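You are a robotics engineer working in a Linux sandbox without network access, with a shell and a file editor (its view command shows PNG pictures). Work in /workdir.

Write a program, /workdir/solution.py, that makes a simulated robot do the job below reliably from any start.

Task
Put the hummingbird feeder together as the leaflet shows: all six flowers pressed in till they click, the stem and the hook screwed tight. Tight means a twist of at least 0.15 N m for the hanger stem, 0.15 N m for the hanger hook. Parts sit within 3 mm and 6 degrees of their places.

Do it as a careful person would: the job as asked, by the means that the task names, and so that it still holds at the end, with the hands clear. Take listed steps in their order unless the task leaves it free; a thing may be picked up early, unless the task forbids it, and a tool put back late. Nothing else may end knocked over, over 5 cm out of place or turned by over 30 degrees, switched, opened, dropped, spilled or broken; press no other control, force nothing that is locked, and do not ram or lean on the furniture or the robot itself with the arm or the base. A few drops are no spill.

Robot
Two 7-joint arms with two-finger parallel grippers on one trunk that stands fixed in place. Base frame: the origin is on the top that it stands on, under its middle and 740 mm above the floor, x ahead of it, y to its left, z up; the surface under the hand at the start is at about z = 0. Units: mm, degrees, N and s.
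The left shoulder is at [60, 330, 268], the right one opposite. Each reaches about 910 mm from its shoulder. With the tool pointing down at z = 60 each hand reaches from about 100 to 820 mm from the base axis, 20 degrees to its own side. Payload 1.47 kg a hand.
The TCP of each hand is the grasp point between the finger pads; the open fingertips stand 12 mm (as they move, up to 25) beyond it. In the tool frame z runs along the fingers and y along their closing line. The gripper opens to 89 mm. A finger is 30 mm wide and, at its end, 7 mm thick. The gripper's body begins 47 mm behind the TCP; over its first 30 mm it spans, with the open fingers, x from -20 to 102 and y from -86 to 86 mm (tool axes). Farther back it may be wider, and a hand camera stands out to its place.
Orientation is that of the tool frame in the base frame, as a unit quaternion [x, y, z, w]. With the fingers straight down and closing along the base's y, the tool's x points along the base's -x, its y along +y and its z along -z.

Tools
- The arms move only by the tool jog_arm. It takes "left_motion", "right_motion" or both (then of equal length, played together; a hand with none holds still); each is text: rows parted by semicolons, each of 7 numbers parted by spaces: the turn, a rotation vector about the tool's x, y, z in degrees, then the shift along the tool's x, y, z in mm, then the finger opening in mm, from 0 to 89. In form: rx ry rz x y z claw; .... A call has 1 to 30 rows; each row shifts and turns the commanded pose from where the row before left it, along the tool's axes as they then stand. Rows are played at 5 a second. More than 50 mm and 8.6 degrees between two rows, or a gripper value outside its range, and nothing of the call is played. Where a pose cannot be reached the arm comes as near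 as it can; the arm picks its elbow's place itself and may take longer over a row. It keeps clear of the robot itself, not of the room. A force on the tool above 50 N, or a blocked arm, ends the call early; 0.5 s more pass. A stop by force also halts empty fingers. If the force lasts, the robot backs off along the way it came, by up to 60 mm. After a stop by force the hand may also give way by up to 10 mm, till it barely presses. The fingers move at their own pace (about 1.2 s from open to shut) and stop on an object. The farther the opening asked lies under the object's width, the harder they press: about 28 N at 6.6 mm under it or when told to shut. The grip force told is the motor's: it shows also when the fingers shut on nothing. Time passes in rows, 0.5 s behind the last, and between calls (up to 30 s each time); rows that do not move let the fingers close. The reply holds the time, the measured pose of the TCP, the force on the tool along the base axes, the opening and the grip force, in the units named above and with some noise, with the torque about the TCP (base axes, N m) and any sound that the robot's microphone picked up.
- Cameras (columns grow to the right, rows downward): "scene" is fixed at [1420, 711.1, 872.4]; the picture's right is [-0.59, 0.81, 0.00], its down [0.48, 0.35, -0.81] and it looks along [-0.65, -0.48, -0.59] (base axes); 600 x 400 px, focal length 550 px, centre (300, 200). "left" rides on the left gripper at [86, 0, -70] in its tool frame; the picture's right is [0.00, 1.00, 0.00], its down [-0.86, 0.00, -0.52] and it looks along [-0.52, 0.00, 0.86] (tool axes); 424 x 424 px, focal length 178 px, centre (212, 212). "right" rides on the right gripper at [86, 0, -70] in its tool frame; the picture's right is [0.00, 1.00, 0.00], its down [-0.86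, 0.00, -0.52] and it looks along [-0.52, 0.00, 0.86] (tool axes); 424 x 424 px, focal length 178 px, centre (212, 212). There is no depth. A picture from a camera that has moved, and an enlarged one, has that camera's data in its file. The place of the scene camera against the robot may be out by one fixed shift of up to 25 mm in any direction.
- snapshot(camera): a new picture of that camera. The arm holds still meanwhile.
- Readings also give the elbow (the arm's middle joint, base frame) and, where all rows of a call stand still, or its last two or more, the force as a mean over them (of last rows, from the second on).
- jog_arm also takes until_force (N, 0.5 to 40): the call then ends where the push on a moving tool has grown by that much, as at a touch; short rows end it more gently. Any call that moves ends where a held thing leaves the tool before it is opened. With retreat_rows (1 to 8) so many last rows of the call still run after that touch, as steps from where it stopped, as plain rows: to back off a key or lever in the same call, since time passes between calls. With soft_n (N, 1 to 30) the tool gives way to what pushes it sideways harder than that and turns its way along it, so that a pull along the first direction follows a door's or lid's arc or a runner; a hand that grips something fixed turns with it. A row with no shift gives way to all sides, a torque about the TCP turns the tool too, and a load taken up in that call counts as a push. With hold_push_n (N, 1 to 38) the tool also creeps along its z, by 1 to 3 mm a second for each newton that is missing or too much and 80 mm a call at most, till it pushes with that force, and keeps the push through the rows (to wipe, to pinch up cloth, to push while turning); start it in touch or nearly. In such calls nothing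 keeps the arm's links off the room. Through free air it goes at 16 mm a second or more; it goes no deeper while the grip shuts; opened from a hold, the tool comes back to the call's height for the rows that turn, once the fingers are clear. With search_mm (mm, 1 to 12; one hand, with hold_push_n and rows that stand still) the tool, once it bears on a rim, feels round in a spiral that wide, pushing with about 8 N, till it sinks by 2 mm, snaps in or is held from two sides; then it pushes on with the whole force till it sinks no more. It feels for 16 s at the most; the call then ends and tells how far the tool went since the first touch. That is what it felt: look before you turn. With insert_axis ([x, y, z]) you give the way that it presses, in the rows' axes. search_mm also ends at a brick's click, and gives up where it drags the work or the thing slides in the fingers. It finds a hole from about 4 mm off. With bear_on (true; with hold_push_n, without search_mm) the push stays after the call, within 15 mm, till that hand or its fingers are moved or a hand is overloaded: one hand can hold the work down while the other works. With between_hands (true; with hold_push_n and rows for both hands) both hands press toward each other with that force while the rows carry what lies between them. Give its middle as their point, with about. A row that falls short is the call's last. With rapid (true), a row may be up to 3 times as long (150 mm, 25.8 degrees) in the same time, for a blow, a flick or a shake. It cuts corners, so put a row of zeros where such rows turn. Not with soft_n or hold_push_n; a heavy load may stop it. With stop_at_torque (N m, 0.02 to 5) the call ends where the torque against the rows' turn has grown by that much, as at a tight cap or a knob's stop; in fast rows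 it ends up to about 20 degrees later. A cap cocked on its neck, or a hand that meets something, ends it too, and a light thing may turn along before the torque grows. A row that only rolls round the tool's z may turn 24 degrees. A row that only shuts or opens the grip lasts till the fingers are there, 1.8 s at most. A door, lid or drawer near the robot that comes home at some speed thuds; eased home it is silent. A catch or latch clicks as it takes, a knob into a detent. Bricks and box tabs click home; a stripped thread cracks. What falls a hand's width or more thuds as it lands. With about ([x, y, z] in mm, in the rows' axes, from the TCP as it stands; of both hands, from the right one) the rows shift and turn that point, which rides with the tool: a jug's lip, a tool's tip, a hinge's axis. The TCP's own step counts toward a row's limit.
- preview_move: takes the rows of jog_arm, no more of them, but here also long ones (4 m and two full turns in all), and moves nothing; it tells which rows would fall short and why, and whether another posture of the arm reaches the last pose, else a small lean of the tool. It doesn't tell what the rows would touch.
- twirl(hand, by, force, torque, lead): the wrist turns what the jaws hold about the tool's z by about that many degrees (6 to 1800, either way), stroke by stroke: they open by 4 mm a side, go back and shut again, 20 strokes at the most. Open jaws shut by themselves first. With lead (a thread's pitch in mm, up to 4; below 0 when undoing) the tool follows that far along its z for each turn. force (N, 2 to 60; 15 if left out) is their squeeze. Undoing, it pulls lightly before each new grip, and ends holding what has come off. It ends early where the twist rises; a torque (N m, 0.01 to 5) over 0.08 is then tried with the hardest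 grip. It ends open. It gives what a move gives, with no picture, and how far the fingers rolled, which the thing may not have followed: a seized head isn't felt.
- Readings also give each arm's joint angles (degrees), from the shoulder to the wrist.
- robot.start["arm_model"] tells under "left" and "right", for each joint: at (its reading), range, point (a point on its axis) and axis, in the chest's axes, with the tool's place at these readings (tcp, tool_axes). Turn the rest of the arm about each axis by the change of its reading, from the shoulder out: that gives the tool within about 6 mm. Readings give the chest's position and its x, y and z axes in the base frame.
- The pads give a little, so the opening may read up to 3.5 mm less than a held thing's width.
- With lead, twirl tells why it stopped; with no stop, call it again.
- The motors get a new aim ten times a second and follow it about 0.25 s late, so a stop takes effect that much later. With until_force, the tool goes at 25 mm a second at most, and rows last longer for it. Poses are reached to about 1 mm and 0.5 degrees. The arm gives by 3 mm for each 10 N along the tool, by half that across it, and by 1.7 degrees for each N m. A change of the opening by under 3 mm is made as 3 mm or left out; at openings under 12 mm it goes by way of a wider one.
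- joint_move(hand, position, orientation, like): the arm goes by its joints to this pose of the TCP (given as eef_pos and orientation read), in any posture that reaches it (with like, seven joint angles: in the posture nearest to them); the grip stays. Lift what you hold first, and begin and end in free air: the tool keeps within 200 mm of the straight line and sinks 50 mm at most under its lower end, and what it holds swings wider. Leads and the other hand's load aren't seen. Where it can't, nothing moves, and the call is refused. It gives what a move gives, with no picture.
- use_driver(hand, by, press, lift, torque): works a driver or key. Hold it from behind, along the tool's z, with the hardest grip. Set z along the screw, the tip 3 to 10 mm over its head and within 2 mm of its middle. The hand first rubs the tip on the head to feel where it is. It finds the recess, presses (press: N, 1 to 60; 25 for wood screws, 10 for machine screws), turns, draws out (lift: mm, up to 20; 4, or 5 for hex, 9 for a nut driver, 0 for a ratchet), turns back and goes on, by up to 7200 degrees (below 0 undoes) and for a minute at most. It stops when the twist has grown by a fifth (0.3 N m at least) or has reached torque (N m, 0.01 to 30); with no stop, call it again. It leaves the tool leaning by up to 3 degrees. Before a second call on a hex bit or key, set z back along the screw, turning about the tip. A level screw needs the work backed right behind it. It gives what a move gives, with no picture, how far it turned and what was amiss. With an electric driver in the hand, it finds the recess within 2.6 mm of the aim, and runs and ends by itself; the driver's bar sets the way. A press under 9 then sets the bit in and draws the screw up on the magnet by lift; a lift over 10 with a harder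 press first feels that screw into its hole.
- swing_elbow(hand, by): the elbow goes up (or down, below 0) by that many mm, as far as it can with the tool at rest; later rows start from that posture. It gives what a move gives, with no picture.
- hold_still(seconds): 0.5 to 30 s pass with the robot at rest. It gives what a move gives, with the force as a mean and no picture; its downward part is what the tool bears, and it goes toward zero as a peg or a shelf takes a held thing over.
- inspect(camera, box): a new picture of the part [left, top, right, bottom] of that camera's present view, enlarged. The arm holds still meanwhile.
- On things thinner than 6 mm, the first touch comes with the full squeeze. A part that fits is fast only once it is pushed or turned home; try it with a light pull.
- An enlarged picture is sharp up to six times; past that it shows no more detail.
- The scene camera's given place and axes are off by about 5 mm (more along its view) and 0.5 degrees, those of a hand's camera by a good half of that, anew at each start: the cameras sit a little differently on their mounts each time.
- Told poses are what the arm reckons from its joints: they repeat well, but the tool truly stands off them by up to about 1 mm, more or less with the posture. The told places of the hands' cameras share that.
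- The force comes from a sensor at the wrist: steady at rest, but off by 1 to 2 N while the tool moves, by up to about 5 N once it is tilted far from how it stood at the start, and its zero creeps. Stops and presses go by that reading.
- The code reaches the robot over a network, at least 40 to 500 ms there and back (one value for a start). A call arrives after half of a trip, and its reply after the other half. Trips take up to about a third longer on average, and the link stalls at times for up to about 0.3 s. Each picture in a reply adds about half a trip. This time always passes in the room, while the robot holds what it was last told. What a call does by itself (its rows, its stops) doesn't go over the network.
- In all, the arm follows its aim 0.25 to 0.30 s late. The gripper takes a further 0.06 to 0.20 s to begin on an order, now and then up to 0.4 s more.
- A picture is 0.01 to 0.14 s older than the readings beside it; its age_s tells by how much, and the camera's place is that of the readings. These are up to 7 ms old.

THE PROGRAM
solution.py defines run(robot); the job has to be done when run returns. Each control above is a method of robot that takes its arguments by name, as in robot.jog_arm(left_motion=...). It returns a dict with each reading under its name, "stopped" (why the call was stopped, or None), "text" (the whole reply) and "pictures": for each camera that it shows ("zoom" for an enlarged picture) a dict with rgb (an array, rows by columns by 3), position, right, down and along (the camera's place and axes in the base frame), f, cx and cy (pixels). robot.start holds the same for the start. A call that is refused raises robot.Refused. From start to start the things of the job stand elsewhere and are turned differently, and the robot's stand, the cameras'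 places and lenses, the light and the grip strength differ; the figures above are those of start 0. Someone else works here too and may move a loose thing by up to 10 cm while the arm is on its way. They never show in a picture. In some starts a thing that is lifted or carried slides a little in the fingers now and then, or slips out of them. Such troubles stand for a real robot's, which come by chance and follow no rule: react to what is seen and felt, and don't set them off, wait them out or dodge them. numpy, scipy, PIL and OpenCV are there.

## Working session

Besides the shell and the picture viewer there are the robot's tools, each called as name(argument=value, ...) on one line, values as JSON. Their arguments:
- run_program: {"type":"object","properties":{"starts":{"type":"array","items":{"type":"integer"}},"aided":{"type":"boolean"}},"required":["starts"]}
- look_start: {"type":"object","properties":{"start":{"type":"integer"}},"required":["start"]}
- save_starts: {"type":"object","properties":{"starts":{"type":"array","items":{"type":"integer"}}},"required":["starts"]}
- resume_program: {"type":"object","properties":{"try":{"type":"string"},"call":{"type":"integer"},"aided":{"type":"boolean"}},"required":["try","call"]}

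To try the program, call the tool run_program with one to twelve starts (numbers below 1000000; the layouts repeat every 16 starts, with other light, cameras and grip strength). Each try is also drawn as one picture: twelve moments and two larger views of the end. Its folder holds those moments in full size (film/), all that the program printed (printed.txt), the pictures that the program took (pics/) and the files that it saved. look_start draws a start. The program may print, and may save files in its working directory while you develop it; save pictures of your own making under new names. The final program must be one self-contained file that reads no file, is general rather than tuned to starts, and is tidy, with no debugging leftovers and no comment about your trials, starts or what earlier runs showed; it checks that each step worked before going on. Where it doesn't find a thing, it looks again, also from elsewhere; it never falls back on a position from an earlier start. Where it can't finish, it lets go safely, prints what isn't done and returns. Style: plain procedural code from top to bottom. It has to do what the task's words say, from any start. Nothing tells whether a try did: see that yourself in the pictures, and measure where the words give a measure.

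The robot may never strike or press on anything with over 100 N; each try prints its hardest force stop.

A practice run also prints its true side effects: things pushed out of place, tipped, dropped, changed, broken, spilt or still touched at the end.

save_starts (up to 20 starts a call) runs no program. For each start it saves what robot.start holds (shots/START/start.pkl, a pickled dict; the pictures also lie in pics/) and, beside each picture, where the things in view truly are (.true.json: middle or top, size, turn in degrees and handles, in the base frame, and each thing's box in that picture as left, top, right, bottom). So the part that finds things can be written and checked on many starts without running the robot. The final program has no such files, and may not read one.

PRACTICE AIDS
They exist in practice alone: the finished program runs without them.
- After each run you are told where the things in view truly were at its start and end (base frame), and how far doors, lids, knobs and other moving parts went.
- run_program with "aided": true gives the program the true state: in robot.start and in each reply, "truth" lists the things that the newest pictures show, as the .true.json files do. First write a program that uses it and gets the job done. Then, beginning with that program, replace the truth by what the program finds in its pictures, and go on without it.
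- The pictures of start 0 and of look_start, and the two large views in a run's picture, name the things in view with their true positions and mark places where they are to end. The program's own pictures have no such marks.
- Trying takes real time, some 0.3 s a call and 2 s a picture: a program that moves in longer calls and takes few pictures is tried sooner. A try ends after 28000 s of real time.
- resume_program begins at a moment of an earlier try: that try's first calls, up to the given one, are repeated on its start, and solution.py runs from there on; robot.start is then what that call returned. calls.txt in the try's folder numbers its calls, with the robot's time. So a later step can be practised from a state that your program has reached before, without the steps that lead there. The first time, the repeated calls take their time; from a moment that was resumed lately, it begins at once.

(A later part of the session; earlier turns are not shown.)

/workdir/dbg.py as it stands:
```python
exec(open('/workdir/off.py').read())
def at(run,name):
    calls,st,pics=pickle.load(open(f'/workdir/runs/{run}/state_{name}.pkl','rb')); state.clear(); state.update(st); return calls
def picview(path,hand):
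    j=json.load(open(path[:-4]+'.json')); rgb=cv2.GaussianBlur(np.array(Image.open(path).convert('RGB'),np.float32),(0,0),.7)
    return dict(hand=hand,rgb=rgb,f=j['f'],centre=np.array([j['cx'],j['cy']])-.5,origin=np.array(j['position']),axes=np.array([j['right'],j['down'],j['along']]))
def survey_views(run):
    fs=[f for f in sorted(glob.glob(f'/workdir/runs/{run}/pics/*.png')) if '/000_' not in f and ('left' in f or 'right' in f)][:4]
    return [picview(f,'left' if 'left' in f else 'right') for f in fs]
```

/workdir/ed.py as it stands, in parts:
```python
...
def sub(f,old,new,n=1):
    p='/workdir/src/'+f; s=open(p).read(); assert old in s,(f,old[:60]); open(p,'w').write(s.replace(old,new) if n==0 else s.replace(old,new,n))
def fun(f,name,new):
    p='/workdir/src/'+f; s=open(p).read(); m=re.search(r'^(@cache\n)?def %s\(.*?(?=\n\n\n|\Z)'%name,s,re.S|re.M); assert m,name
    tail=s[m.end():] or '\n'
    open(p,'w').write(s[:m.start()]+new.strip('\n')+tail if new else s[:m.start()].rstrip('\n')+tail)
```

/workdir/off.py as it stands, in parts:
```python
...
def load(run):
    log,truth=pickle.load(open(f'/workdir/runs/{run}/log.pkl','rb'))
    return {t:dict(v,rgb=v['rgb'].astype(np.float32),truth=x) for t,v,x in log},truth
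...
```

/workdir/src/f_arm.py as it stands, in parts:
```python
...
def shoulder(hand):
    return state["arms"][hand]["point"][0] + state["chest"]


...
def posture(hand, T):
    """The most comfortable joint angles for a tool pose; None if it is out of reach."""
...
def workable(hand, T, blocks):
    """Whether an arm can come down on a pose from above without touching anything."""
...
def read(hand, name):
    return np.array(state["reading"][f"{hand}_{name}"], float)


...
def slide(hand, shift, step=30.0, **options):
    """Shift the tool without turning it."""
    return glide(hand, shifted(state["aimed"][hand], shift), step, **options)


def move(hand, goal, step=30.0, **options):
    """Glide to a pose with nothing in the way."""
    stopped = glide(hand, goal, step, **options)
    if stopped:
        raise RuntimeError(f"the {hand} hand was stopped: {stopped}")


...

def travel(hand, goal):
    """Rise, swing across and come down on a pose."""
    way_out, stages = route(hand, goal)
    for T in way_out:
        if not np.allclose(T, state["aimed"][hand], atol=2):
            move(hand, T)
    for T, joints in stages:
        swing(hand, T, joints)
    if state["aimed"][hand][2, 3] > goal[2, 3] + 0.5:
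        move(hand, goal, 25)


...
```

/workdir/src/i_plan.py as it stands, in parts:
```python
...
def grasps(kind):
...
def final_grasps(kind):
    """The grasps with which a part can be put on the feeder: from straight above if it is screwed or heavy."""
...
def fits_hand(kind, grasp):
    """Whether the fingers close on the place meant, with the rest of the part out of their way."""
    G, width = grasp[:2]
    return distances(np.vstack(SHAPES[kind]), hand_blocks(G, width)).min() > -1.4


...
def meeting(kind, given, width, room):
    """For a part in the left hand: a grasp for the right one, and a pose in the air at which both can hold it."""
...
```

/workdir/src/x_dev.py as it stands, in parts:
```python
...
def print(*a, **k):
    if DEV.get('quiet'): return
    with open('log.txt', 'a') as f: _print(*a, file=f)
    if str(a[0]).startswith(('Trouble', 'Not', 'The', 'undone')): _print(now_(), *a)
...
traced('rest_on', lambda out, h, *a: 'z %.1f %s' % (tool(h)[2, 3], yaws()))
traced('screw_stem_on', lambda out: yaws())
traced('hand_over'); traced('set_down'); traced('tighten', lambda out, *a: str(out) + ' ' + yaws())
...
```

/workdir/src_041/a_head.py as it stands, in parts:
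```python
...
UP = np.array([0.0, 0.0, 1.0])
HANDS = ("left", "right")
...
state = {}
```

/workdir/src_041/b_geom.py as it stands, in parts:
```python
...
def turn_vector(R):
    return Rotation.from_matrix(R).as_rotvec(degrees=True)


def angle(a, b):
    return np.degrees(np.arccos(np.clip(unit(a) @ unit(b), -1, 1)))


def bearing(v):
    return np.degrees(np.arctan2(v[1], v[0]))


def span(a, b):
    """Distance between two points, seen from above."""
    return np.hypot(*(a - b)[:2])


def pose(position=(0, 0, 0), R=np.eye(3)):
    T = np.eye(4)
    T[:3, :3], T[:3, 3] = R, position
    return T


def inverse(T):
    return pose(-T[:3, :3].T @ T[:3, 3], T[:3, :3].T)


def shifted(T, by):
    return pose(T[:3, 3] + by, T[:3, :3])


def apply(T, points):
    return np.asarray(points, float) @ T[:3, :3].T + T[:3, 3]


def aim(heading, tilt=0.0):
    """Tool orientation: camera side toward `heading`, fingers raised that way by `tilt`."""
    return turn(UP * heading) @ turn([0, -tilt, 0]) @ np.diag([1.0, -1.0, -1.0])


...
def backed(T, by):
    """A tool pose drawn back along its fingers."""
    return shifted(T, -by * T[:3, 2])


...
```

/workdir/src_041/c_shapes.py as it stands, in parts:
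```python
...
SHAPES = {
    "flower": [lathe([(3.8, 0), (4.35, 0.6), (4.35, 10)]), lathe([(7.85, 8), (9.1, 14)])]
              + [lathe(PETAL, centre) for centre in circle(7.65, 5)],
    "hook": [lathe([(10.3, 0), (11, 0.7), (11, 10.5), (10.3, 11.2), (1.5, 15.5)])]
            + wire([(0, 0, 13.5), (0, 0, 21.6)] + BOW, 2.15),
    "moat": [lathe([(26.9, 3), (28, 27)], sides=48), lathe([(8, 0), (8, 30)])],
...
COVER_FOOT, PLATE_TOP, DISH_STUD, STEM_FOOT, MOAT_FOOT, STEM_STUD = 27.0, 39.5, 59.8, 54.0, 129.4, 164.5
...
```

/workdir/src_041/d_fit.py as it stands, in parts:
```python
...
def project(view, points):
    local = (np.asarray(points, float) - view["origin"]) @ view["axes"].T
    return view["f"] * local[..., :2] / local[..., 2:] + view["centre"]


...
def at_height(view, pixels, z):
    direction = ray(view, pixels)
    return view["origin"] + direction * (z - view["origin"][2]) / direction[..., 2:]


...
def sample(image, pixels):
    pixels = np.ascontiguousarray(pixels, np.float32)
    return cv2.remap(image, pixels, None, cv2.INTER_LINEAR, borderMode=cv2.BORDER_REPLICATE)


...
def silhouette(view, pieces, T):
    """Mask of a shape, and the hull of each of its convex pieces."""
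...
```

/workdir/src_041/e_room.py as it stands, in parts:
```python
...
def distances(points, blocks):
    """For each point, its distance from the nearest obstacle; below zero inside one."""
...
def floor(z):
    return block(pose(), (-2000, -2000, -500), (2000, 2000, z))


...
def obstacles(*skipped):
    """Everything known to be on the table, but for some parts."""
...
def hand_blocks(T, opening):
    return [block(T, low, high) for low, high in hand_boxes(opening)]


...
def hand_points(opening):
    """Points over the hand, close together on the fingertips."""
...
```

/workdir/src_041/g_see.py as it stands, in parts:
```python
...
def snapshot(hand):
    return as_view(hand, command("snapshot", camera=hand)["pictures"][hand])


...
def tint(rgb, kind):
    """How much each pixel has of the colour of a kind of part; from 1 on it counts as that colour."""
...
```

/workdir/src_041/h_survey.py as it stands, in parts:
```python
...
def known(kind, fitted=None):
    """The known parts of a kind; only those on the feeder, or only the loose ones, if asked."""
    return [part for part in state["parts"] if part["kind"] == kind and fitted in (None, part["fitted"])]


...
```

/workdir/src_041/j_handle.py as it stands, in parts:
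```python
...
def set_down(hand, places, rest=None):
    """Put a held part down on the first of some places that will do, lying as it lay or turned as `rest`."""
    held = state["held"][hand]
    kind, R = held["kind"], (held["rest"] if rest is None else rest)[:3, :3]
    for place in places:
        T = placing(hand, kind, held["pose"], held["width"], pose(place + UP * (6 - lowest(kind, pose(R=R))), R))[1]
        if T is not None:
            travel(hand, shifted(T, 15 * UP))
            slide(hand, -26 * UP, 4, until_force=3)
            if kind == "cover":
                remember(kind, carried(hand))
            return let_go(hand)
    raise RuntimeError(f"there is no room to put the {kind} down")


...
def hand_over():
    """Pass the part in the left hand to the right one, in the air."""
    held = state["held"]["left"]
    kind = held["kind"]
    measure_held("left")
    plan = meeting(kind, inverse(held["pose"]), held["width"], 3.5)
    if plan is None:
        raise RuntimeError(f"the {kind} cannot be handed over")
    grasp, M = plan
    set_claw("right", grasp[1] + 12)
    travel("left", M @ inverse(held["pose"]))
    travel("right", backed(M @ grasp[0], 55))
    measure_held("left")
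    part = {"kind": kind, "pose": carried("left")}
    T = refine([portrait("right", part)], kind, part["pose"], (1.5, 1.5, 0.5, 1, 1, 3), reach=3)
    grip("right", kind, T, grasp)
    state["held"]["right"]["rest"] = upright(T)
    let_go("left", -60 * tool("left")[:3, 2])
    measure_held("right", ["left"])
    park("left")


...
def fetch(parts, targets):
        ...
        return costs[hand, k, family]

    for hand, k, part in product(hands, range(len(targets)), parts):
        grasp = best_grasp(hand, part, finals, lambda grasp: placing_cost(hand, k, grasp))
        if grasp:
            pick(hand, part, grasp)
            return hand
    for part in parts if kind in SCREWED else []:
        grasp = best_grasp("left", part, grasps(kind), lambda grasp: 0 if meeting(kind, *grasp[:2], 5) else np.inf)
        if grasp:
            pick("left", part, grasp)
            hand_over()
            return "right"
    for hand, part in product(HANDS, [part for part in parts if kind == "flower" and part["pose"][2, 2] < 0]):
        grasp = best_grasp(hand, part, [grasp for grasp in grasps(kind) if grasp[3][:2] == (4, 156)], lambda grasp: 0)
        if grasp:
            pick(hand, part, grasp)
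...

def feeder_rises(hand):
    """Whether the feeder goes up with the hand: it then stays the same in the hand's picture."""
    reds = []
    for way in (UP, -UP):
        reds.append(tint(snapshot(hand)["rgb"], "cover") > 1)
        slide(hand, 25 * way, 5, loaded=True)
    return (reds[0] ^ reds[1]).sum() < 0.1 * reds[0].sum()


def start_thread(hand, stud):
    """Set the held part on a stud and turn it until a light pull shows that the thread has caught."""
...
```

View /workdir/v/a.png

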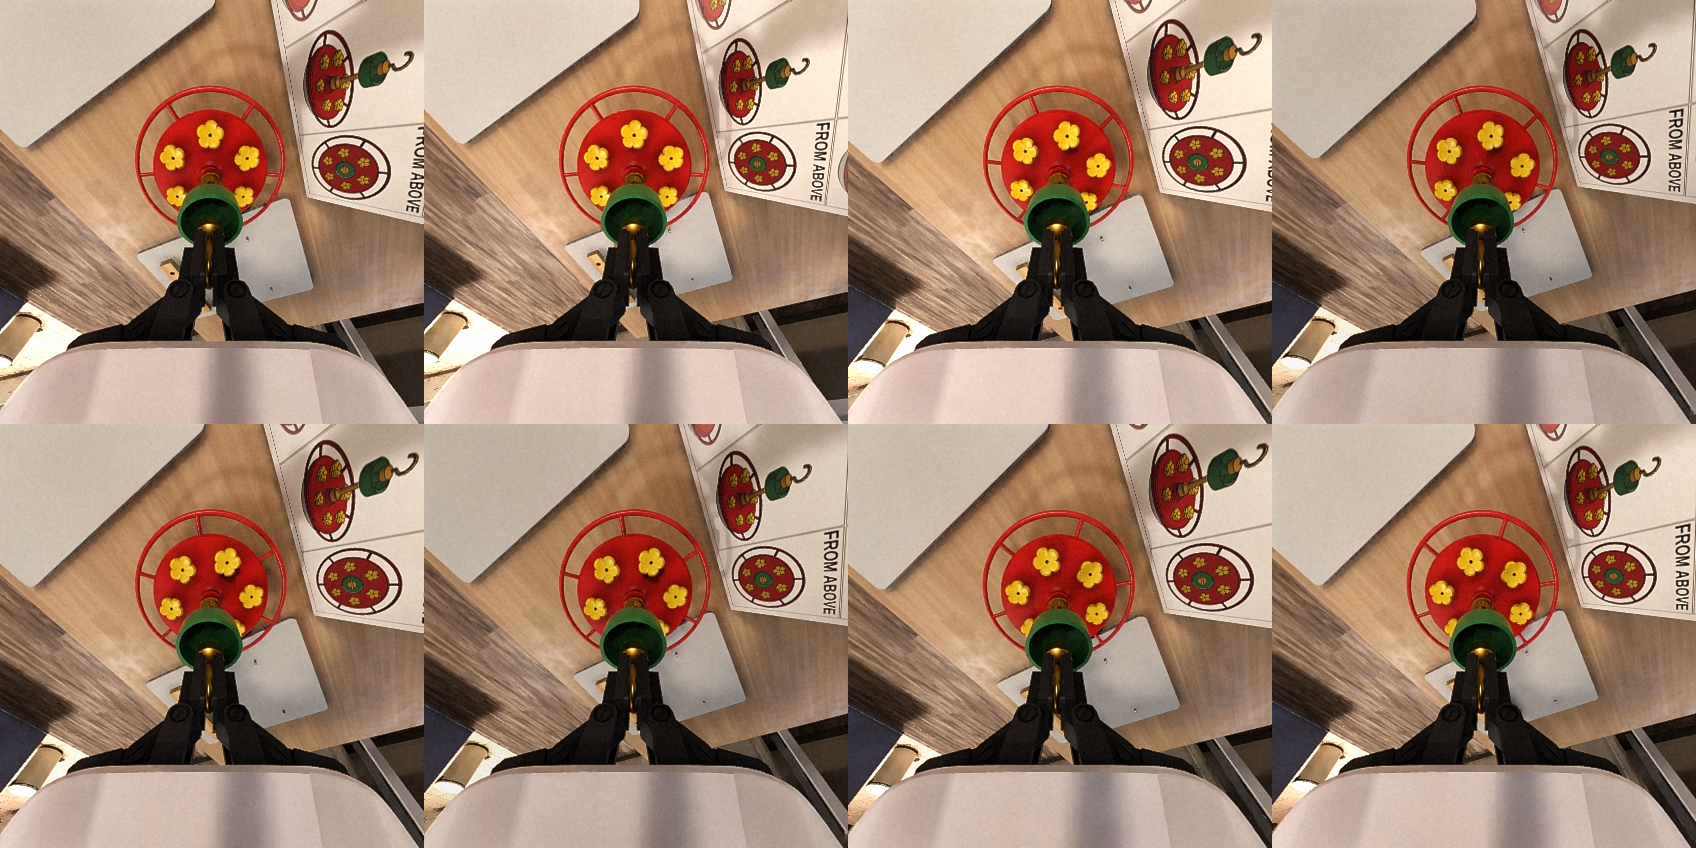

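```bash
cd /workdir && grep -l "does not catch" runs/*/log.txt; sed -n '/== .*screw_hook_on/,$p' runs/042_start161/log.txt | cut -c1-200 | head -40; echo ------; sed -n '/== .*screw_hook_on/,$p' runs/042_start163/log.txt | cut -c1-200 | head -40
```

```text
runs/037_start125/log.txt
runs/042_start170/log.txt
== [c397 t634] screw_hook_on
   [c402 t641] locate right d066 cover [603.9, -86.1, 27.3] tilt 0.0 agree 0.94 moved [ 0. -0. -0.] TRUE d=[-1.1 -0.1 -3.9] tilt 0 
   [c415 t672] pick left (5.6, 108, 8, 3) w 21.6 hd -76 tl 8 d068 hook [718.0, 77.0, 22.3] tilt 114.2 agree 0.82 moved [0.1 0.6 0. ] 
   [c416 t672] measure_held d069 hook agree 0.79 shift(tool) [-0.  -0.3 -0.3] axis change 0.2 w 21.6 TRUE d=[ 1.4  1.5 -1.2] tilt 115 
Trouble: the hook cannot be handed over.
    [c416 t672] free_hands 1
     stop [c420 t680] stopped in row 7 (left force [495.7 197.7  53.9] F [0.1, 0.0, -0.3] Tz 0.01
   [c422 t683] set_down  
   [c428 t691] locate right d070 cover [604.7, -86.7, 27.3] tilt 0.0 agree 0.95 moved [-0. -0. -0.] TRUE d=[-0.3 -0.7 -3.9] tilt 0 
   [c436 t705] examine d072 hook [492.4, 199.5, 22.5] tilt 100.4 agree 0.75 TRUE d=[ 0.4  0.8 -0.3] tilt 101 
   [c444 t725] pick left (5.6, 108, 8, 3) w 21.6 hd -16 tl 9 d073 hook [492.6, 200.0, 22.5] tilt 100.3 agree 0.83 moved [ 0.3  0.5 -0. ] 
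   [c445 t725] measure_held d074 hook agree 0.86 shift(tool) [ 0.  -0.3  0.5] axis change 0.7 w 21.6 TRUE d=[1.3 1.  0.2] tilt 101 
Trouble: the hook cannot be handed over.
    [c445 t725] free_hands 2
     stop [c449 t732] stopped in row 8 (left force [491.9 199.4  42.3] F [0.4, -0.3, -0.1] Tz 0.02
   [c451 t735] set_down  
   [c464 t755] survey {'board': ([572.0, 202.0], -5), 'leaflet': ([350.0, -58.0], -4)}[('dish', [604.0, -87.0]), ('cover', [604.0, -87.0]), ('flower', [643.0, -49.0]), ('flower', [590.0, -35.0]), ('fl
   [c468 t761] locate right d075 cover [604.8, -87.0, 27.3] tilt 0.0 agree 0.95 moved [ 0. -0. -0.] TRUE d=[-0.2 -1.  -3.9] tilt 0 
   [c476 t775] examine d077 hook [496.3, 197.7, 22.3] tilt 101.3 agree 0.76 TRUE d=[ 0.4  0.4 -0.9] tilt 101 
   [c484 t794] pick left (5.6, 108, 8, 3) w 21.6 hd -17 tl 12 d078 hook [496.8, 198.3, 22.3] tilt 101.3 agree 0.84 moved [ 0.5  0.6 -0. ] 
   [c485 t794] measure_held d079 hook agree 0.87 shift(tool) [-0.2 -0.4  0.1] axis change 0.5 w 21.6 TRUE d=[ 1.   1.4 -0.4] tilt 101 
   [c492 t808] measure_held d080 hook agree 0.83 shift(tool) [-0.2 -0.   0.1] axis change 0.5 w 21.6 TRUE d=[1.4 0.9 0.6] tilt 1 
   [c500 t817] measure_held d081 hook agree 0.81 shift(tool) [ 0.7 -0.1  0.2] axis change 0.6 w 4.8 TRUE d=[ 1.4 -0.2  0.2] tilt 1 
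   [c502 t822] hand_over  
   [c504 t827] measure_held d082 hook agree 0.78 shift(tool) [-0.9  0.   1.3] axis change 1.1 w 4.8 TRUE d=[-0.5 -0.1 -1.1] tilt 0 
   [c505 t827] find_stud d083 stud [605.0, -86.6, 164.8] tilt 0.0 agree 0.85 moved [0.1 0.4 0. ] 
   [c508 t833] borne 0.00 z 218.0 j7 -148 
     stop [c510 t836] stopped in row 5 (righ force [604.7 -86.  210. ] F [-0.2, 1.0, 0.5] Tz 0.03
   [c510 t836] lower [605.  -86.6 164.8] depth 2.4 hd 174 tl 0 
   [c512 t845] twist by 300 z 209.3 j7 138 F [1.2 0.8 4.3] T [-0.14, 0.11, 0.04] w 4.8 
   [c514 t849] borne -0.10 z 213.1 j7 138 
   [c522 t864] borne -0.20 z 217.4 j7 -137 
   [c524 t867] lower [605.  -86.6 164.8] depth 3.0 hd 163 tl 1 
   [c526 t876] twist by 300 z 208.5 j7 148 F [1.7 1.4 5.3] T [-0.16, 0.22, 0.04] w 4.8 
   [c528 t879] borne 0.00 z 210.9 j7 149 
   [c538 t897] twist by 182 z 208.6 j7 151 F [-0.2  0.9  6.6] T [-0.21, 0.18, 0.03] w 4.8 
   [c544 t909] twist by 180 z 208.1 j7 150 F [-0.1  1.1  5.3] T [-0.15, 0.13, 0.03] w 4.8 
   [c550 t921] twist by 180 z 207.8 j7 150 F [-2.5 -0.6  6.1] T [-0.14, 0.11, 0.04] w 4.8 
   [c556 t935] twist by 180 z 208.4 j7 150 F [-0.8  0.7  6.9] T [-0.16, 0.12, 0.04] w 4.8 
     stop [c562 t946] stopped in row 15 (rig torque [605.1 -85.4 208. ] F [0.7, 1.4, -0.1] Tz 0.02
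------
== [c445 t689] screw_hook_on
   [c450 t697] locate right d070 cover [652.2, -135.9, 27.0] tilt 0.0 agree 0.96 moved [-0.  0. -0.] TRUE d=[-0.8  0.1 -4.3] tilt 0 
     stop [c461 t716] stopped in row 2 (left  hand): the held thing left the tool; the commanded pose is now the measured one [649.6 159.7  40.5] F [0.2, -0.1, 0.2] Tz -0.01
   [c463 t718] pick FAILED d072 agree 0.93
Trouble: the left hand did not get hold of the hook.
    [c463 t718] free_hands 2
   [c469 t725] locate right d073 cover [651.8, -135.9, 27.0] tilt 0.0 agree 0.95 moved [ 0. -0. -0.] TRUE d=[-1.2  0.1 -4.3] tilt 0 
   [c477 t739] examine d075 hook [640.0, 142.4, 21.2] tilt 101.0 agree 0.88 TRUE d=[-0.2 -0.8 -1.9] tilt 101 
     stop [c484 t752] stopped in row 1 (left  hand): the held thing left the tool; the commanded pose is now the measured one [647.9 165.2  40.8] F [0.0, 0.2, 0.6] Tz -0.03
   [c486 t754] pick FAILED d076 agree 0.91
Trouble: the left hand did not get hold of the hook.
    [c486 t754] free_hands 3
   [c499 t773] survey {'board': ([568.0, 206.0], 0), 'leaflet': ([340.0, -152.0], 0)}[('dish', [653.0, -138.0]), ('cover', [654.0, -137.0]), ('flower', [693.0, -100.0]), ('flower', [641.0, -85.0]), ('
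   [c503 t778] locate right d077 cover [652.8, -136.0, 27.0] tilt 0.0 agree 0.97 moved [-0.  0.  0.] TRUE d=[-0.2  0.  -4.3] tilt 0 
   [c511 t792] examine d079 hook [643.9, 148.3, 21.4] tilt 100.7 agree 0.85 TRUE d=[-0.1 -0.7 -1.5] tilt 101 
   [c520 t808] pick left None w 54.3 hd -1 tl 0 d080 hook [643.6, 148.1, 21.4] tilt 100.6 agree 0.86 moved [-0.3 -0.3 -0. ] 
     stop [c524 t816] stopped in row 8 (left force [439.5 180.3  32.1] F [-0.4, 0.3, -0.1] Tz 0.0
   [c526 t820] set_down  
Trouble: the hook had to be taken out into the open first.
    [c526 t820] free_hands 4
   [c532 t828] locate right d081 cover [652.6, -135.8, 27.0] tilt 0.0 agree 0.97 moved [-0. -0.  0.] TRUE d=[-0.4  0.2 -4.3] tilt 0 
   [c540 t842] examine d083 hook [434.3, 156.0, 21.8] tilt 101.2 agree 0.83 TRUE d=[ 0.2 -0.  -1.3] tilt 101 
   [c548 t862] pick left (5.6, -96, -8, 3) w 21.7 hd -107 tl 9 d084 hook [434.3, 156.1, 21.8] tilt 101.0 agree 0.86 moved [-0.   0.1 -0. ] 
   [c549 t862] measure_held d085 hook agree 0.88 shift(tool) [ 0.1 -0.1 -0. ] axis change 0.3 w 21.7 TRUE d=[ 0.1 -1.2 -1. ] tilt 101 
   [c555 t876] measure_held d086 hook agree 0.91 shift(tool) [ 0.   0.  -0.1] axis change 0.6 w 21.7 TRUE d=[-0.2 -0.9 -0.8] tilt 30 
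   [c563 t886] measure_held d087 hook agree 0.85 shift(tool) [-0.3  0.3  0.1] axis change 0.5 w 4.9 TRUE d=[-0.3  0.4 -1.2] tilt 30 
   [c566 t892] hand_over  
   [c568 t896] measure_held d088 hook agree 0.87 shift(tool) [0.  0.1 1.1] axis change 0.3 w 4.9 TRUE d=[ 0.2  0.2 -2.5] tilt 0 
   [c569 t896] find_stud d089 stud [651.7, -135.0, 164.5] tilt 0.0 agree 0.85 moved [-0.9  0.8  0. ] 
   [c572 t901] borne 0.30 z 217.2 j7 -149 
     stop [c574 t904] stopped in row 5 (righ force [ 651.5 -135.9  209.2] F [-0.3, -0.7, 0.6] Tz -0.02
   [c574 t904] lower [ 651.7 -135.   164.5] depth 3.2 hd 169 tl 1 
   [c576 t913] twist by 300 z 207.9 j7 135 F [0.7 1.6 4.4] T [-0.11, 0.16, 0.0] w 4.9 
   [c578 t917] borne 0.30 z 213.1 j7 135 
   [c588 t935] twist by 195 z 208.7 j7 149 F [ 2.3 -0.5  5.1] T [-0.01, 0.21, 0.0] w 4.9 
   [c594 t948] twist by 181 z 207.0 j7 149 F [ 1.3 -0.2  5.6] T [-0.08, 0.17, 0.0] w 4.9 
   [c600 t961] twist by 180 z 206.6 j7 149 F [1.6 0.5 4.6] T [-0.02, 0.17, 0.0] w 4.9 
   [c606 t974] twist by 180 z 206.8 j7 149 F [1.9 0.5 5. ] T [-0.06, 0.2, -0.01] w 4.9 
   [c612 t988] twist by 180 z 206.7 j7 149 F [-1.1 -0.3  5.6] T [-0.04, 0.23, -0.01] w 4.9 
   [c618 t1002] twist by 180 z 205.3 j7 149 F [ 2.6 -0.8  5. ] T [-0.02, 0.19, 0.0] w 4.9 
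```

```bash
cd /workdir && cat src/i_plan.py src/e_room.py; ls runs/039_start125/pics | tail -20
```

```text
# ---------------------------------------------------------------- choosing how to hold a part
# A grasp is the tool's pose in the part's frame, the width gripped, a cost, and a name for its family:
# the grasps of a family differ only by a turn about the part's axis.

@cache
def grasps(kind):
    found = []
    for (height, width, dislike), tilt, aside, (deep, shallowness) in product(
            GRIPS[kind], range(-168, 181, 12), (0, -8, 8), ((3, 3), (6, 1), (11, 0), (16, 0.2))):
        for heading in range(0, 360, 15):
            R = aim(heading, tilt)
            G = pose(height * UP - R @ [aside, 0, finger_reach(width) - deep], R)
            found.append((G, width, dislike + shallowness + abs(aside) / 4, (height, tilt, aside, deep)))
    return found


def final_grasps(kind):
    """The grasps with which a part can be put on the feeder: from straight above if it is screwed or heavy."""
    height = GRIPS[kind][0][0]
    if kind in SCREWED:
        return [grasp for grasp in grasps(kind) if grasp[3] == (height, 0, 0, 16)]
    if kind == "cover":
        return [grasp for grasp in grasps(kind) if grasp[3] == (height, 0, 0, 6)]
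    return [grasp for grasp in grasps(kind) if grasp[3][0] == height and -12 <= grasp[3][1] <= 60]


def rough_grasps(part):
    """Grasps from above on any two opposite spots of a part, good only for taking it out of a tight place."""
    points = apply(part["pose"], np.vstack(SHAPES[part["kind"]]))
    found = []
    for heading in range(0, 360, 10):
        R = turn(UP * heading)
        local = points @ R
        for x, z in product(local[:, 0].mean() + np.arange(-24, 25, 4), np.arange(points[:, 2].min() + 1.5, points[:, 2].max() - 4, 1.5)):
            between = local[abs(local[:, 0] - x) < 15]
            gripped = between[between[:, 2] > z]
            if len(gripped) < 20 or not 15 < np.ptp(gripped[:, 1]) < 70 or np.ptp(between[:, 1]) > np.ptp(gripped[:, 1]) + 1:
                continue
            low, high = gripped[:, 1].min(), gripped[:, 1].max()
            a, b = gripped[gripped[:, 1] < low + 0.5], gripped[gripped[:, 1] > high - 0.5]
            skew = np.linalg.norm(a[:, None, ::2] - b[:, ::2], axis=2).min() / (high - low)
            edge, deep = max(abs(side[:, 0] - x).min() for side in (a, b)), min(side[:, 2].max() for side in (a, b)) - z
            if skew < 0.3 and edge < 12:
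                width = round(high - low)
                T = pose(R @ [x, (low + high) / 2, z + finger_reach(width)], aim(heading))
                found.append((inverse(part["pose"]) @ T, width, 12 * skew + edge / 4 + 1.5 * max(0, 4 - deep), None))
    return found


def fits_hand(kind, grasp):
    """Whether the fingers close on the place meant, with the rest of the part out of their way."""
    G, width = grasp[:2]
    return distances(np.vstack(SHAPES[kind]), hand_blocks(G, width)).min() > -1.4


def tightness(T, opening, blocks):
    """A cost that grows as the hand at a pose comes close to things; infinite if it would touch them."""
    gap = distances(apply(T, hand_points(opening)), blocks).min()
    return 1.5 * max(0, 5 - gap) if gap > 1 else np.inf


def near(blocks, point, radius=220):
    return [one for one in blocks if distances([point], [one])[0] < radius]


def best_grasp(hand, part, choices, further_cost):
    """The best of some grasps with which a hand can take a part where it lies; None if there is none."""
    kind, P = part["kind"], part["pose"]
    if span(P[:3, 3], shoulder(hand)) > 880:
        return None
    blocks = obstacles(part) + [floor(lowest(kind, P))]
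    close = near(blocks, middle_of(part))
    leans = [angle(P[:3, :3] @ G[:3, 2], -UP) for G, *_ in choices]
    queue = sorted((grasp[2] + lean / 15, k, False) for k, (grasp, lean) in enumerate(zip(choices, leans)) if lean < 50)
    while queue:
        cost, k, rated = heapq.heappop(queue)
        T = P @ choices[k][0]
        if rated:
            if workable(hand, T, blocks) and workable(hand, backed(T, 45), blocks):
                return choices[k]
            continue
        cost += tightness(T, choices[k][1] + 7, close) + abs(wrap(heading_of(T) - bearing(T[:3, 3] - shoulder(hand)))) / 120
        cost += sum(6 for failed in state["failed grasps"]
                    if span(failed[:3, 3], T[:3, 3]) < 25 and abs(failed[:3, 1] @ T[:3, 1]) > 0.9)
        if cost < np.inf and fits_hand(kind, choices[k]):
            cost += further_cost(choices[k])
            if cost < np.inf:
                heapq.heappush(queue, (cost, k, True))
    return None


def peeking(T, kind):
    """The pose, behind and above a placing pose, from which the camera sees past the held part."""
    back = 0 if kind == "cover" else 35 + BOUNDS[kind][0][0]
    return shifted(T, turn(UP * heading_of(T)) @ [-back, 0, 40])


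def placing(hand, kind, held, width, target, roll=0, spare=0):
    """The cost and the tool pose of setting a held part at a pose, turned about the vertical as suits best.

    The arm must have `spare` millimetres of reach left there.
    """
    blocks, farther = obstacles(), spare * unit((target[:3, 3] - shoulder(hand)) * [1, 1, 0])
    close = near(blocks, target[:3, 3])
    options = []
    for yaw in range(0, 360, 15):
        T = pose(target[:3, 3], turn(UP * yaw) @ target[:3, :3]) @ inverse(held)
        if np.linalg.norm(T[:3, 3] - 247 * T[:3, 2] - shoulder(hand)) < 725:
            away = wrap(heading_of(T) - bearing(T[:3, 3] - shoulder(hand)) - roll)
            options.append((abs(away) / 60 + tightness(T, width + 6, close), yaw, T))
    for cost, _, T in sorted(options):
        if cost < np.inf and all(workable(hand, stage, blocks) for stage in (shifted(T, farther), peeking(T, kind))):
            return cost, T
    return np.inf, None


def meeting(kind, given, width, room):
    """For a part in the left hand: a grasp for the right one, and a pose in the air at which both can hold it."""
    blocks, giving = obstacles() + [floor(40)], hand_blocks(given, width + 8)
    feeder = known("dish")[0]["pose"][:3, 3]
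    places = [np.array([x, y, 230.0]) for x, y in product((540, 620), (40, 130, 220)) if span(feeder, np.array([x, y, 0])) > 140]
    options = []
    for grasp in final_grasps(kind):
        gap = min(distances(apply(backed(grasp[0], by), hand_points(grasp[1] + 12)), giving).min() for by in (0, 20))
        if gap > room and fits_hand(kind, grasp):
            for place, heading, tilt in product(places, range(0, 360, 30), (0, 30)):
                M = pose(place, aim(heading, tilt)) @ inverse(grasp[0])
                strain = [angle((M @ G)[:3, 2], aim(bearing(place - shoulder(hand)), 45)[:, 2])
                          for hand, G in zip(HANDS, (given, grasp[0]))]
                if max(strain) < 75:
                    M = shifted(M, UP * max(0, 140 - backed(M @ given, 307)[2, 3]))
                    options.append((sum(strain) / 20 + grasp[2] + max(0, 12 - gap), len(options), grasp, M))
    for _, _, grasp, M in sorted(options)[:40]:
        if all(workable(hand, backed(M @ G, by), blocks) for hand, G in zip(HANDS, (given, grasp[0])) for by in (0, 60)):
            return grasp, M
    return None


def free_places(kind):
    """Places where a part can be set down: on the peg board, within reach of both arms if may be, then beside it."""
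    board, blocks = state["fixtures"]["board"], [one for one in obstacles() if one[1][0] < 160]
    places = []
    for xs, ys, z in ((range(-135, -5, 20), range(-110, 111, 20), 10), (range(-140, 141, 40), (-225, -185, 185), 0)):
        grid = apply(board, list(product(xs, ys, [z + 22])))
        room = distances(grid, blocks)
        scores = np.minimum(room, 60 if kind in ("flower", "hook") else 75) + np.minimum(distances(grid, [leaflet_face()]), 130) / 4
        scores -= np.linalg.norm(grid - shoulder("right"), axis=1) / 15
        places += [grid[k] - 22 * UP for k in np.argsort(-scores)[:12] if room[k] > 25]
    return places


# ---------------------------------------------------------------- keeping clear of things

def block(T, low, high, rounding=0.0):
    """An obstacle: a box between two corners in the frame T, its upright edges rounded."""
    low, high = np.array(low, float), np.array(high, float)
    return inverse(T @ pose((low + high) / 2)), (high - low) / 2, rounding


def distances(points, blocks):
    """For each point, its distance from the nearest obstacle; below zero inside one."""
    nearest = np.full(len(points), 999.0)
    for T, half, rounding in blocks:
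        x, y, z = (np.abs(apply(T, points)) - half + [rounding, rounding, 0]).T
        side = np.hypot(np.maximum(x, 0), np.maximum(y, 0)) + np.minimum(np.maximum(x, y), 0) - rounding
        gap = np.hypot(np.maximum(side, 0), np.maximum(z, 0)) + np.minimum(np.maximum(side, z), 0)
        nearest = np.minimum(nearest, gap)
    return nearest


def floor(z):
    return block(pose(), (-2000, -2000, -500), (2000, 2000, z))


def ground(point):
    """The height of the table, or of the peg board, under a point."""
    x, y, _ = np.abs(apply(inverse(state["fixtures"]["board"]), point))
    return 10 if x < 150 and y < 125 else 0


def lowest(kind, T):
    return apply(T, np.vstack(SHAPES[kind]))[:, 2].min()


def leaflet_face():
    return block(state["fixtures"]["leaflet"] @ pose(R=turn([0, -25, 0])), (-25, -215, 0), (2, 215, 295))


def part_blocks(kind, T):
    return [block(T, (-x, -y, low), (x, y, high), y) for x, y, low, high in BOUNDS[kind]]


def obstacles(*skipped):
    """Everything known to be on the table, but for some parts."""
    blocks = [floor(0)]
    if "leaflet" in state["fixtures"]:
        blocks.append(leaflet_face())
    if "board" in state["fixtures"]:
        board = state["fixtures"]["board"]
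        blocks.append(block(board, (-165, -140, 0), (165, 140, 10)))
        blocks += [block(board, (x, -100, 0), (x + 30, 100, 24)) for x in (25, 95)]
        blocks += [block(board, (-75, y - 5, 0), (-65, y + 5, 24), 5) for y in (-85, 90)]
    for part in state["parts"]:
        if all(part is not skip for skip in skipped):
            blocks += part_blocks(part["kind"], part["pose"])
    return blocks


def finger_reach(opening):
    """How far the fingertips stand beyond the TCP."""
    return np.sqrt(55 ** 2 - (opening / 2 - 9) ** 2) - 30


def hand_boxes(opening):
    """The fingers, the gripper's body, its camera and its plug, as boxes in the tool frame."""
    tip, y = finger_reach(opening), opening / 2
    finger = [(15, y, y + 7, tip - 6, tip), (15, y, y + 13, tip - 37, tip - 6),
              (17, y, y + 32, tip - 55, tip - 37), (22, y, y + 52, -80, tip - 55)]
    boxes = [((-x, min(side * a, side * b), low), (x, max(side * a, side * b), high))
             for x, a, b, low, high in finger for side in (-1, 1)]
    return boxes + [((-24, -55, -80), (24, 55, -47)), ((-42, -55, -150), (42, 55, -77)),
                    ((20, -26, -100), (107, 26, -52)), ((-60, -30, -120), (-37, 30, -76))]


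def hand_blocks(T, opening):
    return [block(T, low, high) for low, high in hand_boxes(opening)]


@cache
def hand_points(opening):
    """Points over the hand, close together on the fingertips."""
    points = []
    for k, (low, high) in enumerate(hand_boxes(opening)):
        step = 8 if k < 4 else 28
        points += product(*[np.linspace(a, b, int((b - a) / step) + 2) for a, b in zip(low, high)])
    return np.array(points)


def laden_points(hand):
    """Points over a hand and over what it holds."""
    held = state["held"][hand]
    if held is None:
        return hand_points(state["claw"][hand])
    corners = np.vstack([lathe([(x, low), (x, high)], sides=12) for x, _, low, high in BOUNDS[held["kind"]]])
    return np.vstack([hand_points(held["width"]), apply(held["pose"], corners)])
660_right.json
660_right.png
661_zoom.json
661_zoom.png
671_right.json
671_right.png
672_zoom.json
672_zoom.png
674_right.json
674_right.png
675_zoom.json
675_zoom.png
687_right.json
687_right.png
688_zoom.json
688_zoom.png
690_right.json
690_right.png
691_zoom.json
691_zoom.png
```

```bash
cd /workdir && cat > t23.py <<'EOF'
exec(open('/workdir/dbg.py').read())
for name in ('free1','free2'):
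    at('042_start161',name)
    held=state['held']['left']; kind='hook'; given=inverse(held['pose']); width=held['width']
    blocks, giving = obstacles() + [floor(40)], hand_blocks(given, width + 8)
    gaps=[(round(min(distances(apply(backed(g[0], by), hand_points(g[1] + 12)), giving).min() for by in (0, 20)),1), fits_hand(kind,g)) for g in final_grasps(kind)]
    print(name,[x for x in gaps if x[1]], [meeting(kind,given,width,r) is not None for r in (0,2,3.5,5)])
    for g in grasps(kind):
        if g[3]==(5.6,108,8,3) and np.abs(g[0][:3,:3]-given[:3,:3]).max()<0.12:
            giving = hand_blocks(g[0], width + 8)
            print(' ideal',[round(min(distances(apply(backed(f[0], by), hand_points(f[1] + 12)), giving).min() for by in (0, 20)),1) for f in final_grasps(kind) if fits_hand(kind,f)], meeting(kind,g[0],width,5) is not None, (inverse(g[0])@given)[:3,3], turn_vector((inverse(g[0])@given)[:3,:3]))
EOF
python3 t23.py; grep -h "cannot be handed" runs/03[2-9]*/log.txt runs/04*/log.txt | wc -l; grep -h -E "pick left \(5.6" runs/03[5-9]*/log.txt runs/04*/log.txt | sed -E 's/.*pick left (\([^)]*\)).*/\1/' | sort | uniq -c | sort -rn
```

```text
free1 [(np.float64(9.3), np.True_), (np.float64(9.3), np.True_)] [False, False, False, False]
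 ideal [np.float64(9.2), np.float64(9.2)] True [ 0.3 -0.7  0.1] [-2.8 -0.1 -0.8]
free2 [(np.float64(9.4), np.True_), (np.float64(9.4), np.True_)] [False, False, False, False]
 ideal [np.float64(9.2), np.float64(9.2)] True [ 0.4 -0.5 -0.1] [-2.1 -0.9 -0.4]
4
     19 (5.6, -96, -8, 3)
     15 (5.6, -84, -8, 3)
      3 (5.6, 108, 8, 3)
      3 (5.6, -108, -8, 3)
      2 (5.6, -96, -8, 6)
      1 (5.6, 96, 8, 3)
      1 (5.6, -84, -8, 6)
      1 (5.6, -108, -8, 6)
```

```bash
cd /workdir && cat > t23.py <<'EOF'
exec(open('/workdir/dbg.py').read())
def meet2(kind, given, width, room, top=40):
    blocks, giving = obstacles() + [floor(40)], hand_blocks(given, width + 8)
    feeder = known("dish")[0]["pose"][:3, 3]
    places = [np.array([x, y, 230.0]) for x, y in product((540, 620), (40, 130, 220)) if span(feeder, np.array([x, y, 0])) > 140]
    options = []
    for grasp in final_grasps(kind):
        gap = min(distances(apply(backed(grasp[0], by), hand_points(grasp[1] + 12)), giving).min() for by in (0, 20))
        if gap > room and fits_hand(kind, grasp):
            for place, heading, tilt in product(places, range(0, 360, 30), (0, 30)):
                M = pose(place, aim(heading, tilt)) @ inverse(grasp[0])
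                strain = [angle((M @ G)[:3, 2], aim(bearing(place - shoulder(hand)), 45)[:, 2])
                          for hand, G in zip(HANDS, (given, grasp[0]))]
                if max(strain) < 75:
                    M = shifted(M, UP * max(0, 140 - backed(M @ given, 307)[2, 3]))
                    options.append((sum(strain) / 20 + grasp[2] + max(0, 12 - gap), len(options), grasp, M, place, heading, tilt, strain))
    print('options',len(options))
    for k,(_, _, grasp, M, place, heading, tilt, strain) in enumerate(sorted(options)):
        ok=[workable(hand, backed(M @ G, by), blocks) for hand, G in zip(HANDS, (given, grasp[0])) for by in (0, 60)]
        ps=[posture(hand, backed(M @ G, by)) is not None for hand, G in zip(HANDS, (given, grasp[0])) for by in (0, 60)]
        if all(ok) or k<12: print(k, place, M[2,3].round(), heading, tilt, np.round(strain), ok, ps)
at('042_start161','free1')
held=state['held']['left']; given=inverse(held['pose']); width=held['width']
meet2('hook',given,width,3.5)
for g in grasps('hook'):
    if g[3]==(5.6,108,8,3) and np.abs(g[0][:3,:3]-given[:3,:3]).max()<0.12: meet2('hook',g[0],width,5)
EOF
python3 t23.py; cat t10.py
```

```text
options 60
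0 [540. 220. 230.] 262.0 60 30 [68. 16.] [False, False, True, True] [False, False, True, True]
1 [540. 130. 230.] 262.0 60 30 [67. 18.] [False, False, True, True] [False, False, True, True]
2 [620. 220. 230.] 262.0 60 30 [68. 18.] [False, False, True, True] [False, False, True, True]
3 [620. 130. 230.] 262.0 60 30 [67. 19.] [False, False, True, True] [False, False, True, True]
4 [540.  40. 230.] 262.0 60 30 [66. 20.] [False, False, True, True] [False, False, True, True]
5 [540.  40. 230.] 262.0 30 30 [71. 16.] [False, False, True, True] [False, False, True, True]
6 [540. 130. 230.] 262.0 30 30 [74. 17.] [False, False, True, True] [False, False, True, True]
7 [540. 220. 230.] 262.0 90 30 [68. 29.] [False, False, True, True] [False, False, True, True]
8 [620. 220. 230.] 262.0 90 30 [67. 31.] [False, False, False, False] [False, False, False, False]
9 [540. 130. 230.] 262.0 90 30 [70. 31.] [False, False, True, True] [False, False, True, True]
10 [620. 130. 230.] 262.0 90 30 [69. 33.] [False, False, True, True] [False, False, True, True]
11 [540.  40. 230.] 262.0 90 30 [73. 34.] [False, False, True, True] [False, True, True, True]
options 61
0 [540. 220. 230.] 270.0 60 30 [69. 16.] [False, False, True, True] [False, False, True, True]
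1 [540. 130. 230.] 270.0 60 30 [68. 18.] [False, False, True, True] [False, False, True, True]
2 [620. 220. 230.] 270.0 60 30 [69. 18.] [False, False, True, True] [False, False, True, True]
3 [540.  40. 230.] 270.0 30 30 [72. 16.] [False, False, True, True] [False, False, True, True]
4 [620. 130. 230.] 270.0 60 30 [68. 19.] [False, False, True, True] [False, False, True, True]
5 [540.  40. 230.] 270.0 60 30 [68. 20.] [False, False, True, True] [False, False, True, True]
6 [540. 130. 230.] 270.0 30 30 [75. 17.] [False, False, True, True] [False, False, True, True]
7 [540. 220. 230.] 270.0 90 30 [70. 29.] [False, False, True, True] [False, False, True, True]
8 [620. 220. 230.] 270.0 90 30 [69. 31.] [False, False, False, False] [False, False, False, False]
9 [540. 130. 230.] 270.0 90 30 [72. 31.] [False, False, True, True] [False, False, True, True]
10 [620. 130. 230.] 270.0 90 30 [71. 33.] [False, False, True, True] [False, False, True, True]
11 [540. 220. 230.] 244.0 60 0 [63. 45.] [False, False, False, False] [False, False, False, False]
39 [540.  40. 230.] 244.0 0 0 [75. 45.] [True, True, True, True] [True, True, True, True]
40 [540.  40. 230.] 244.0 180 0 [75. 45.] [True, True, True, True] [True, True, True, True]
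exec(open('/workdir/off.py').read())
import types
fits=pickle.load(open('v/fits.pkl','rb'))
for r in RUNS:
    n=int(r.split('start')[1]); st=pickle.load(open('shots/%d/start.pkl'%(n%16),'rb'))
    begin(types.SimpleNamespace(start=st)); L,T=load(r)
    for nm,key,off in(('board','peg',0),('leaflet','leaflet',92)):
        b=[t for t in T if key in t['name']][0]; state['fixtures'][nm]=pose([*b['centre'][:2],0],turn(UP*(b['yaw']-90)))@pose([off,0,0])
    d=np.array([t for t in T if 'dish' in t['name']][0]['centre'])*[1,1,0]
    remember('dish',pose(d),True); remember('cover',pose(d+27*UP),True)
    for (rr,k),F in fits.items():
        if rr==r: remember(k.split()[0],F)
    last=[None]; out='L%d'%(n%16); t0=time.time()
    def pick(h,p,g):
        global out
        out+=' %s%s%s/%.0f'%(h[0],p['kind'][0],g[3][1:] if g[3] else 'ROUGH',angle((p['pose']@g[0])[:3,2],-UP)); forget([p]); last[0]=(h,g)
    def hand_over(*a):
        global out; out+='>'
    def shove_feeder(pl):
        global out; out+=' SHOVE'
    def set_down(h,pl):
        global out; out+='v%d'%len(pl)
    holes=list(d+circle(54.1,6)+33*UP); holes.sort(key=lambda h:-span(h,shoulder('left')))
    for kind,z in [('flower',0)]*6+[('stem',60),('moat',129.4),('hook',164.5)]:
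        try:
            tg=[pose(x) for x in holes] if kind=='flower' else [pose(d+z*UP)]; last[0]=None
            h=fetch(known(kind,False),tg)
            t=tg[0]
            if last[0] and last[0][0]==h:
                g=last[0][1]; t=next(t for t in tg if placing(h,kind,inverse(g[0]),g[1],t)[1] is not None)
            if kind=='flower': holes=[x for x in holes if span(x,t[:3,3])>1]
            remember(kind,pose(d+54*UP) if kind=='stem' else t,True)
        except RuntimeError as e: out+=' !'+str(e)[-12:]
    print(out.replace(', ',','),'%.0fs'%(time.time()-t0),flush=True)
```

```bash
cd /workdir && cp -r src src_042 && cat > p1.py <<'EOF'
from ed import *
fun('j_handle','feeder_rises','''def feeder_rises(hand):
    """Whether the feeder goes up with the hand: its cover then stays the same in the hand's picture."""
    low = snapshot(hand)
    slide(hand, 25 * UP, 5, loaded=True)
    high = snapshot(hand)
    slide(hand, -25 * UP, 5, loaded=True)
    plate = silhouette(low, SHAPES["cover"], known("cover")[0]["pose"])[0] > 0
    before, after = (tint(view["rgb"], "cover")[plate] > 1 for view in (low, high))
    return (before ^ after).sum() < 0.15 * before.sum()
''')
sub('i_plan','''def meeting(kind, given, width, room):
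    """For a part in the left hand: a grasp for the right one, and a pose in the air at which both can hold it."""
''','''def meeting(kind, given, width, ahead=False):
    """For a part in the left hand: a grasp for the right one, and a pose in the air at which both can hold it.

    When planning `ahead`, something is kept to spare, as the part will sit a little differently.
    """
    room, bend, count = (5, 72, 30) if ahead else (3.5, 80, 120)
''')
sub('i_plan','if max(strain) < 75:','if max(strain) < bend:')
sub('i_plan','in sorted(options)[:40]:','in sorted(options)[:count]:')
sub('j_handle','held["width"], 3.5)','held["width"])')
sub('j_handle','meeting(kind, *grasp[:2], 5)','meeting(kind, *grasp[:2], True)')
sub('f_arm','def travel(hand, goal):','def travel(hand, goal, **options):')
sub('f_arm','        move(hand, goal, 25)','        move(hand, goal, 16, **options)')
sub('j_handle','            travel(hand, shifted(T, 15 * UP))\n','            travel(hand, shifted(T, 15 * UP), until_force=12)\n')
EOF
cat ed.py; python3 p1.py; diff -r src src_042 | grep -c '^<'; python3 t10.py 2>&1 | sed -E 's/^(L[0-9]+).*( [lr]s.*)/\1\2/' | cut -c1-200
```

```text
import re
def sub(f,old,new,n=1):
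    p='/workdir/src/'+f; s=open(p).read(); assert old in s,(f,old[:60]); open(p,'w').write(s.replace(old,new) if n==0 else s.replace(old,new,n))
def fun(f,name,new):
    p='/workdir/src/'+f; s=open(p).read(); m=re.search(r'^(@cache\n)?def %s\(.*?(?=\n\n\n|\Z)'%name,s,re.S|re.M); assert m,name
    tail=s[m.end():] or '\n'
    open(p,'w').write(s[:m.start()]+new.strip('\n')+tail if new else s[:m.start()].rstrip('\n')+tail)
0
L1 rs(0,0,16)/0 lm(12,0,11)/9 lh(108,8,3)/10> 14s
L3 rs(0,0,16)/0 lm(12,0,11)/12 lhROUGH/0v24 !e open first 5s
L6 rs(0,0,16)/0 lm(0,0,11)/1 lh(-108,-8,3)/7> 9s
L9 rs(0,0,16)/0 lm(12,0,11)/10 lhROUGH/0v24 !e open first 7s
L2 rs(0,0,16)/0 lm(0,0,11)/1 lhROUGH/0v24 !e open first 6s
L4 rs(0,0,16)/0 lm(12,0,6)/12 lh(-84,-8,3)/20> 11s
L5 rs(0,0,16)/0 lm(0,0,11)/1 lhROUGH/0v24 !e open first 6s
L7 rs(0,0,16)/0 lm(12,0,11)/11 lh(-84,-8,6)/1> 6s
L8 rs(0,0,16)/0 lm(24,0,11)/8 lh(-96,-8,3)/7> 7s
L10 rs(0,0,16)/0 lm(0,0,11)/1 lh(-96,-8,6)/6> 9s
L11 rs(0,0,16)/0 lm(0,0,11)/1 lhROUGH/0v24 !e open first 5s
L12 rs(0,0,16)/0 lm(-12,0,11)/13 lh(-96,-8,3)/6> 7s
L13 rs(0,0,16)/0 lm(12,0,11)/12 lh(-96,-8,3)/8> 8s
L14 rs(0,0,16)/0 lm(12,0,11)/12 lh(-84,-8,3)/25> 10s
L15 rs(0,0,16)/0 lm(24,0,11)/7 lhROUGH/0v24 !e open first 5s
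L0 rs(0,0,16)/0 lm(0,0,11)/1 lh(-84,-8,3)/4> 4sTraceback (most recent call last):
  File "/workdir/p1.py", line 2, in <module>
    fun('j_handle','feeder_rises','''def feeder_rises(hand):
    ~~~^^^^^^^^^^^^^^^^^^^^^^^^^^^^^^^^^^^^^^^^^^^^^^^^^^^^^
        """Whether the feeder goes up with the hand: its cover then stays the same in the hand's picture."""
        ^^^^^^^^^^^^^^^^^^^^^^^^^^^^^^^^^^^^^^^^^^^^^^^^^^^^^^^^^^^^^^^^^^^^^^^^^^^^^^^^^^^^^^^^^^^^^^^^^^^^
    ...<6 lines>...
        return (before ^ after).sum() < 0.15 * before.sum()
        ^^^^^^^^^^^^^^^^^^^^^^^^^^^^^^^^^^^^^^^^^^^^^^^^^^^
    ''')
    ^^^^
  File "/workdir/ed.py", line 5, in fun
    p='/workdir/src/'+f; s=open(p).read(); m=re.search(r'^(@cache\n)?def %s\(.*?(?=\n\n\n|\Z)'%name,s,re.S|re.M); assert m,name
                           ~~~~^^^
FileNotFoundError: [Errno 2] No such file or directory: '/workdir/src/j_handle'
```

```bash
cd /workdir && cat > t22.py <<'EOF'
exec(open('/workdir/dbg.py').read())
import re
for run in sorted(glob.glob('runs/039_*')+glob.glob('runs/04[0-2]_*')):
    fs=sorted(glob.glob(run+'/pics/*_right.png'))
    vs=[]
    for f in fs:
        if os.path.exists(f.replace('_right.png','_zoom.png')): continue
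        j=json.load(open(f[:-4]+'.json')); vs.append((f,np.array(j['position'])))
    for (a,pa),(b,pb) in zip(vs,vs[1:]):
        if span(pa,pb)<2 and 21<pb[2]-pa[2]<28 and int(b.split('/')[-1].split('_')[0])-int(a.split('/')[-1].split('_')[0])==2:
            va,vb=picview(a,'right'),picview(b,'right')
            at(run[5:],'screw_hook_on' if pa[2]>240 else 'screw_stem_on') if os.path.exists(run+'/state_screw_stem_on.pkl') else at('037_start125','screw_stem_on')
            plate = silhouette(va, SHAPES["cover"], known("cover")[0]["pose"])[0] > 0
            ra,rb=[tint(v['rgb'],'cover')>1 for v in (va,vb)]
            # what a feeder left on the table would look like: warp the first picture through the plate's plane
            yy,xx=np.mgrid[:424,:424]; px=project(va,at_height(vb,np.dstack([xx,yy]),PLATE_TOP)); rc=sample(ra.astype(np.float32),px)>.5
            print(run[5:],a[-13:-10],'z %.0f'%pa[2],'all %.3f'%((ra^rb).sum()/ra.sum()),'plate %.3f'%((ra^rb)[plate].sum()/ra[plate].sum()),'if left behind %.3f'%((ra^rc)[plate].sum()/ra[plate].sum()), ra[plate].sum())
EOF
python3 t22.py
```

```text
039_start125 610 z 214 all 0.014 plate 0.008 if left behind 0.445 10279
039_start125 654 z 285 all 0.706 plate 0.397 if left behind 0.411 5227
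042_start161 566 z 283 all 0.130 plate 0.010 if left behind 0.348 5480
042_start161 581 z 280 all 0.079 plate 0.014 if left behind 0.350 5727
042_start163 635 z 283 all 0.017 plate 0.004 if left behind 0.314 5625
042_start170 595 z 281 all 0.300 plate 0.009 if left behind 0.344 5971
042_start170 609 z 278 all 0.311 plate 0.010 if left behind 0.341 6014
042_start170 624 z 277 all 0.316 plate 0.014 if left behind 0.335 6186
042_start170 639 z 278 all 0.315 plate 0.008 if left behind 0.340 6016
042_start170 653 z 278 all 0.307 plate 0.008 if left behind 0.338 6134
042_start170 668 z 276 all 0.316 plate 0.011 if left behind 0.329 6104
042_start170 682 z 277 all 0.324 plate 0.014 if left behind 0.320 6139
042_start170 697 z 277 all 0.313 plate 0.007 if left behind 0.325 6219
042_start170 711 z 278 all 0.307 plate 0.009 if left behind 0.317 5925
042_start170 726 z 278 all 0.317 plate 0.011 if left behind 0.316 5941
```

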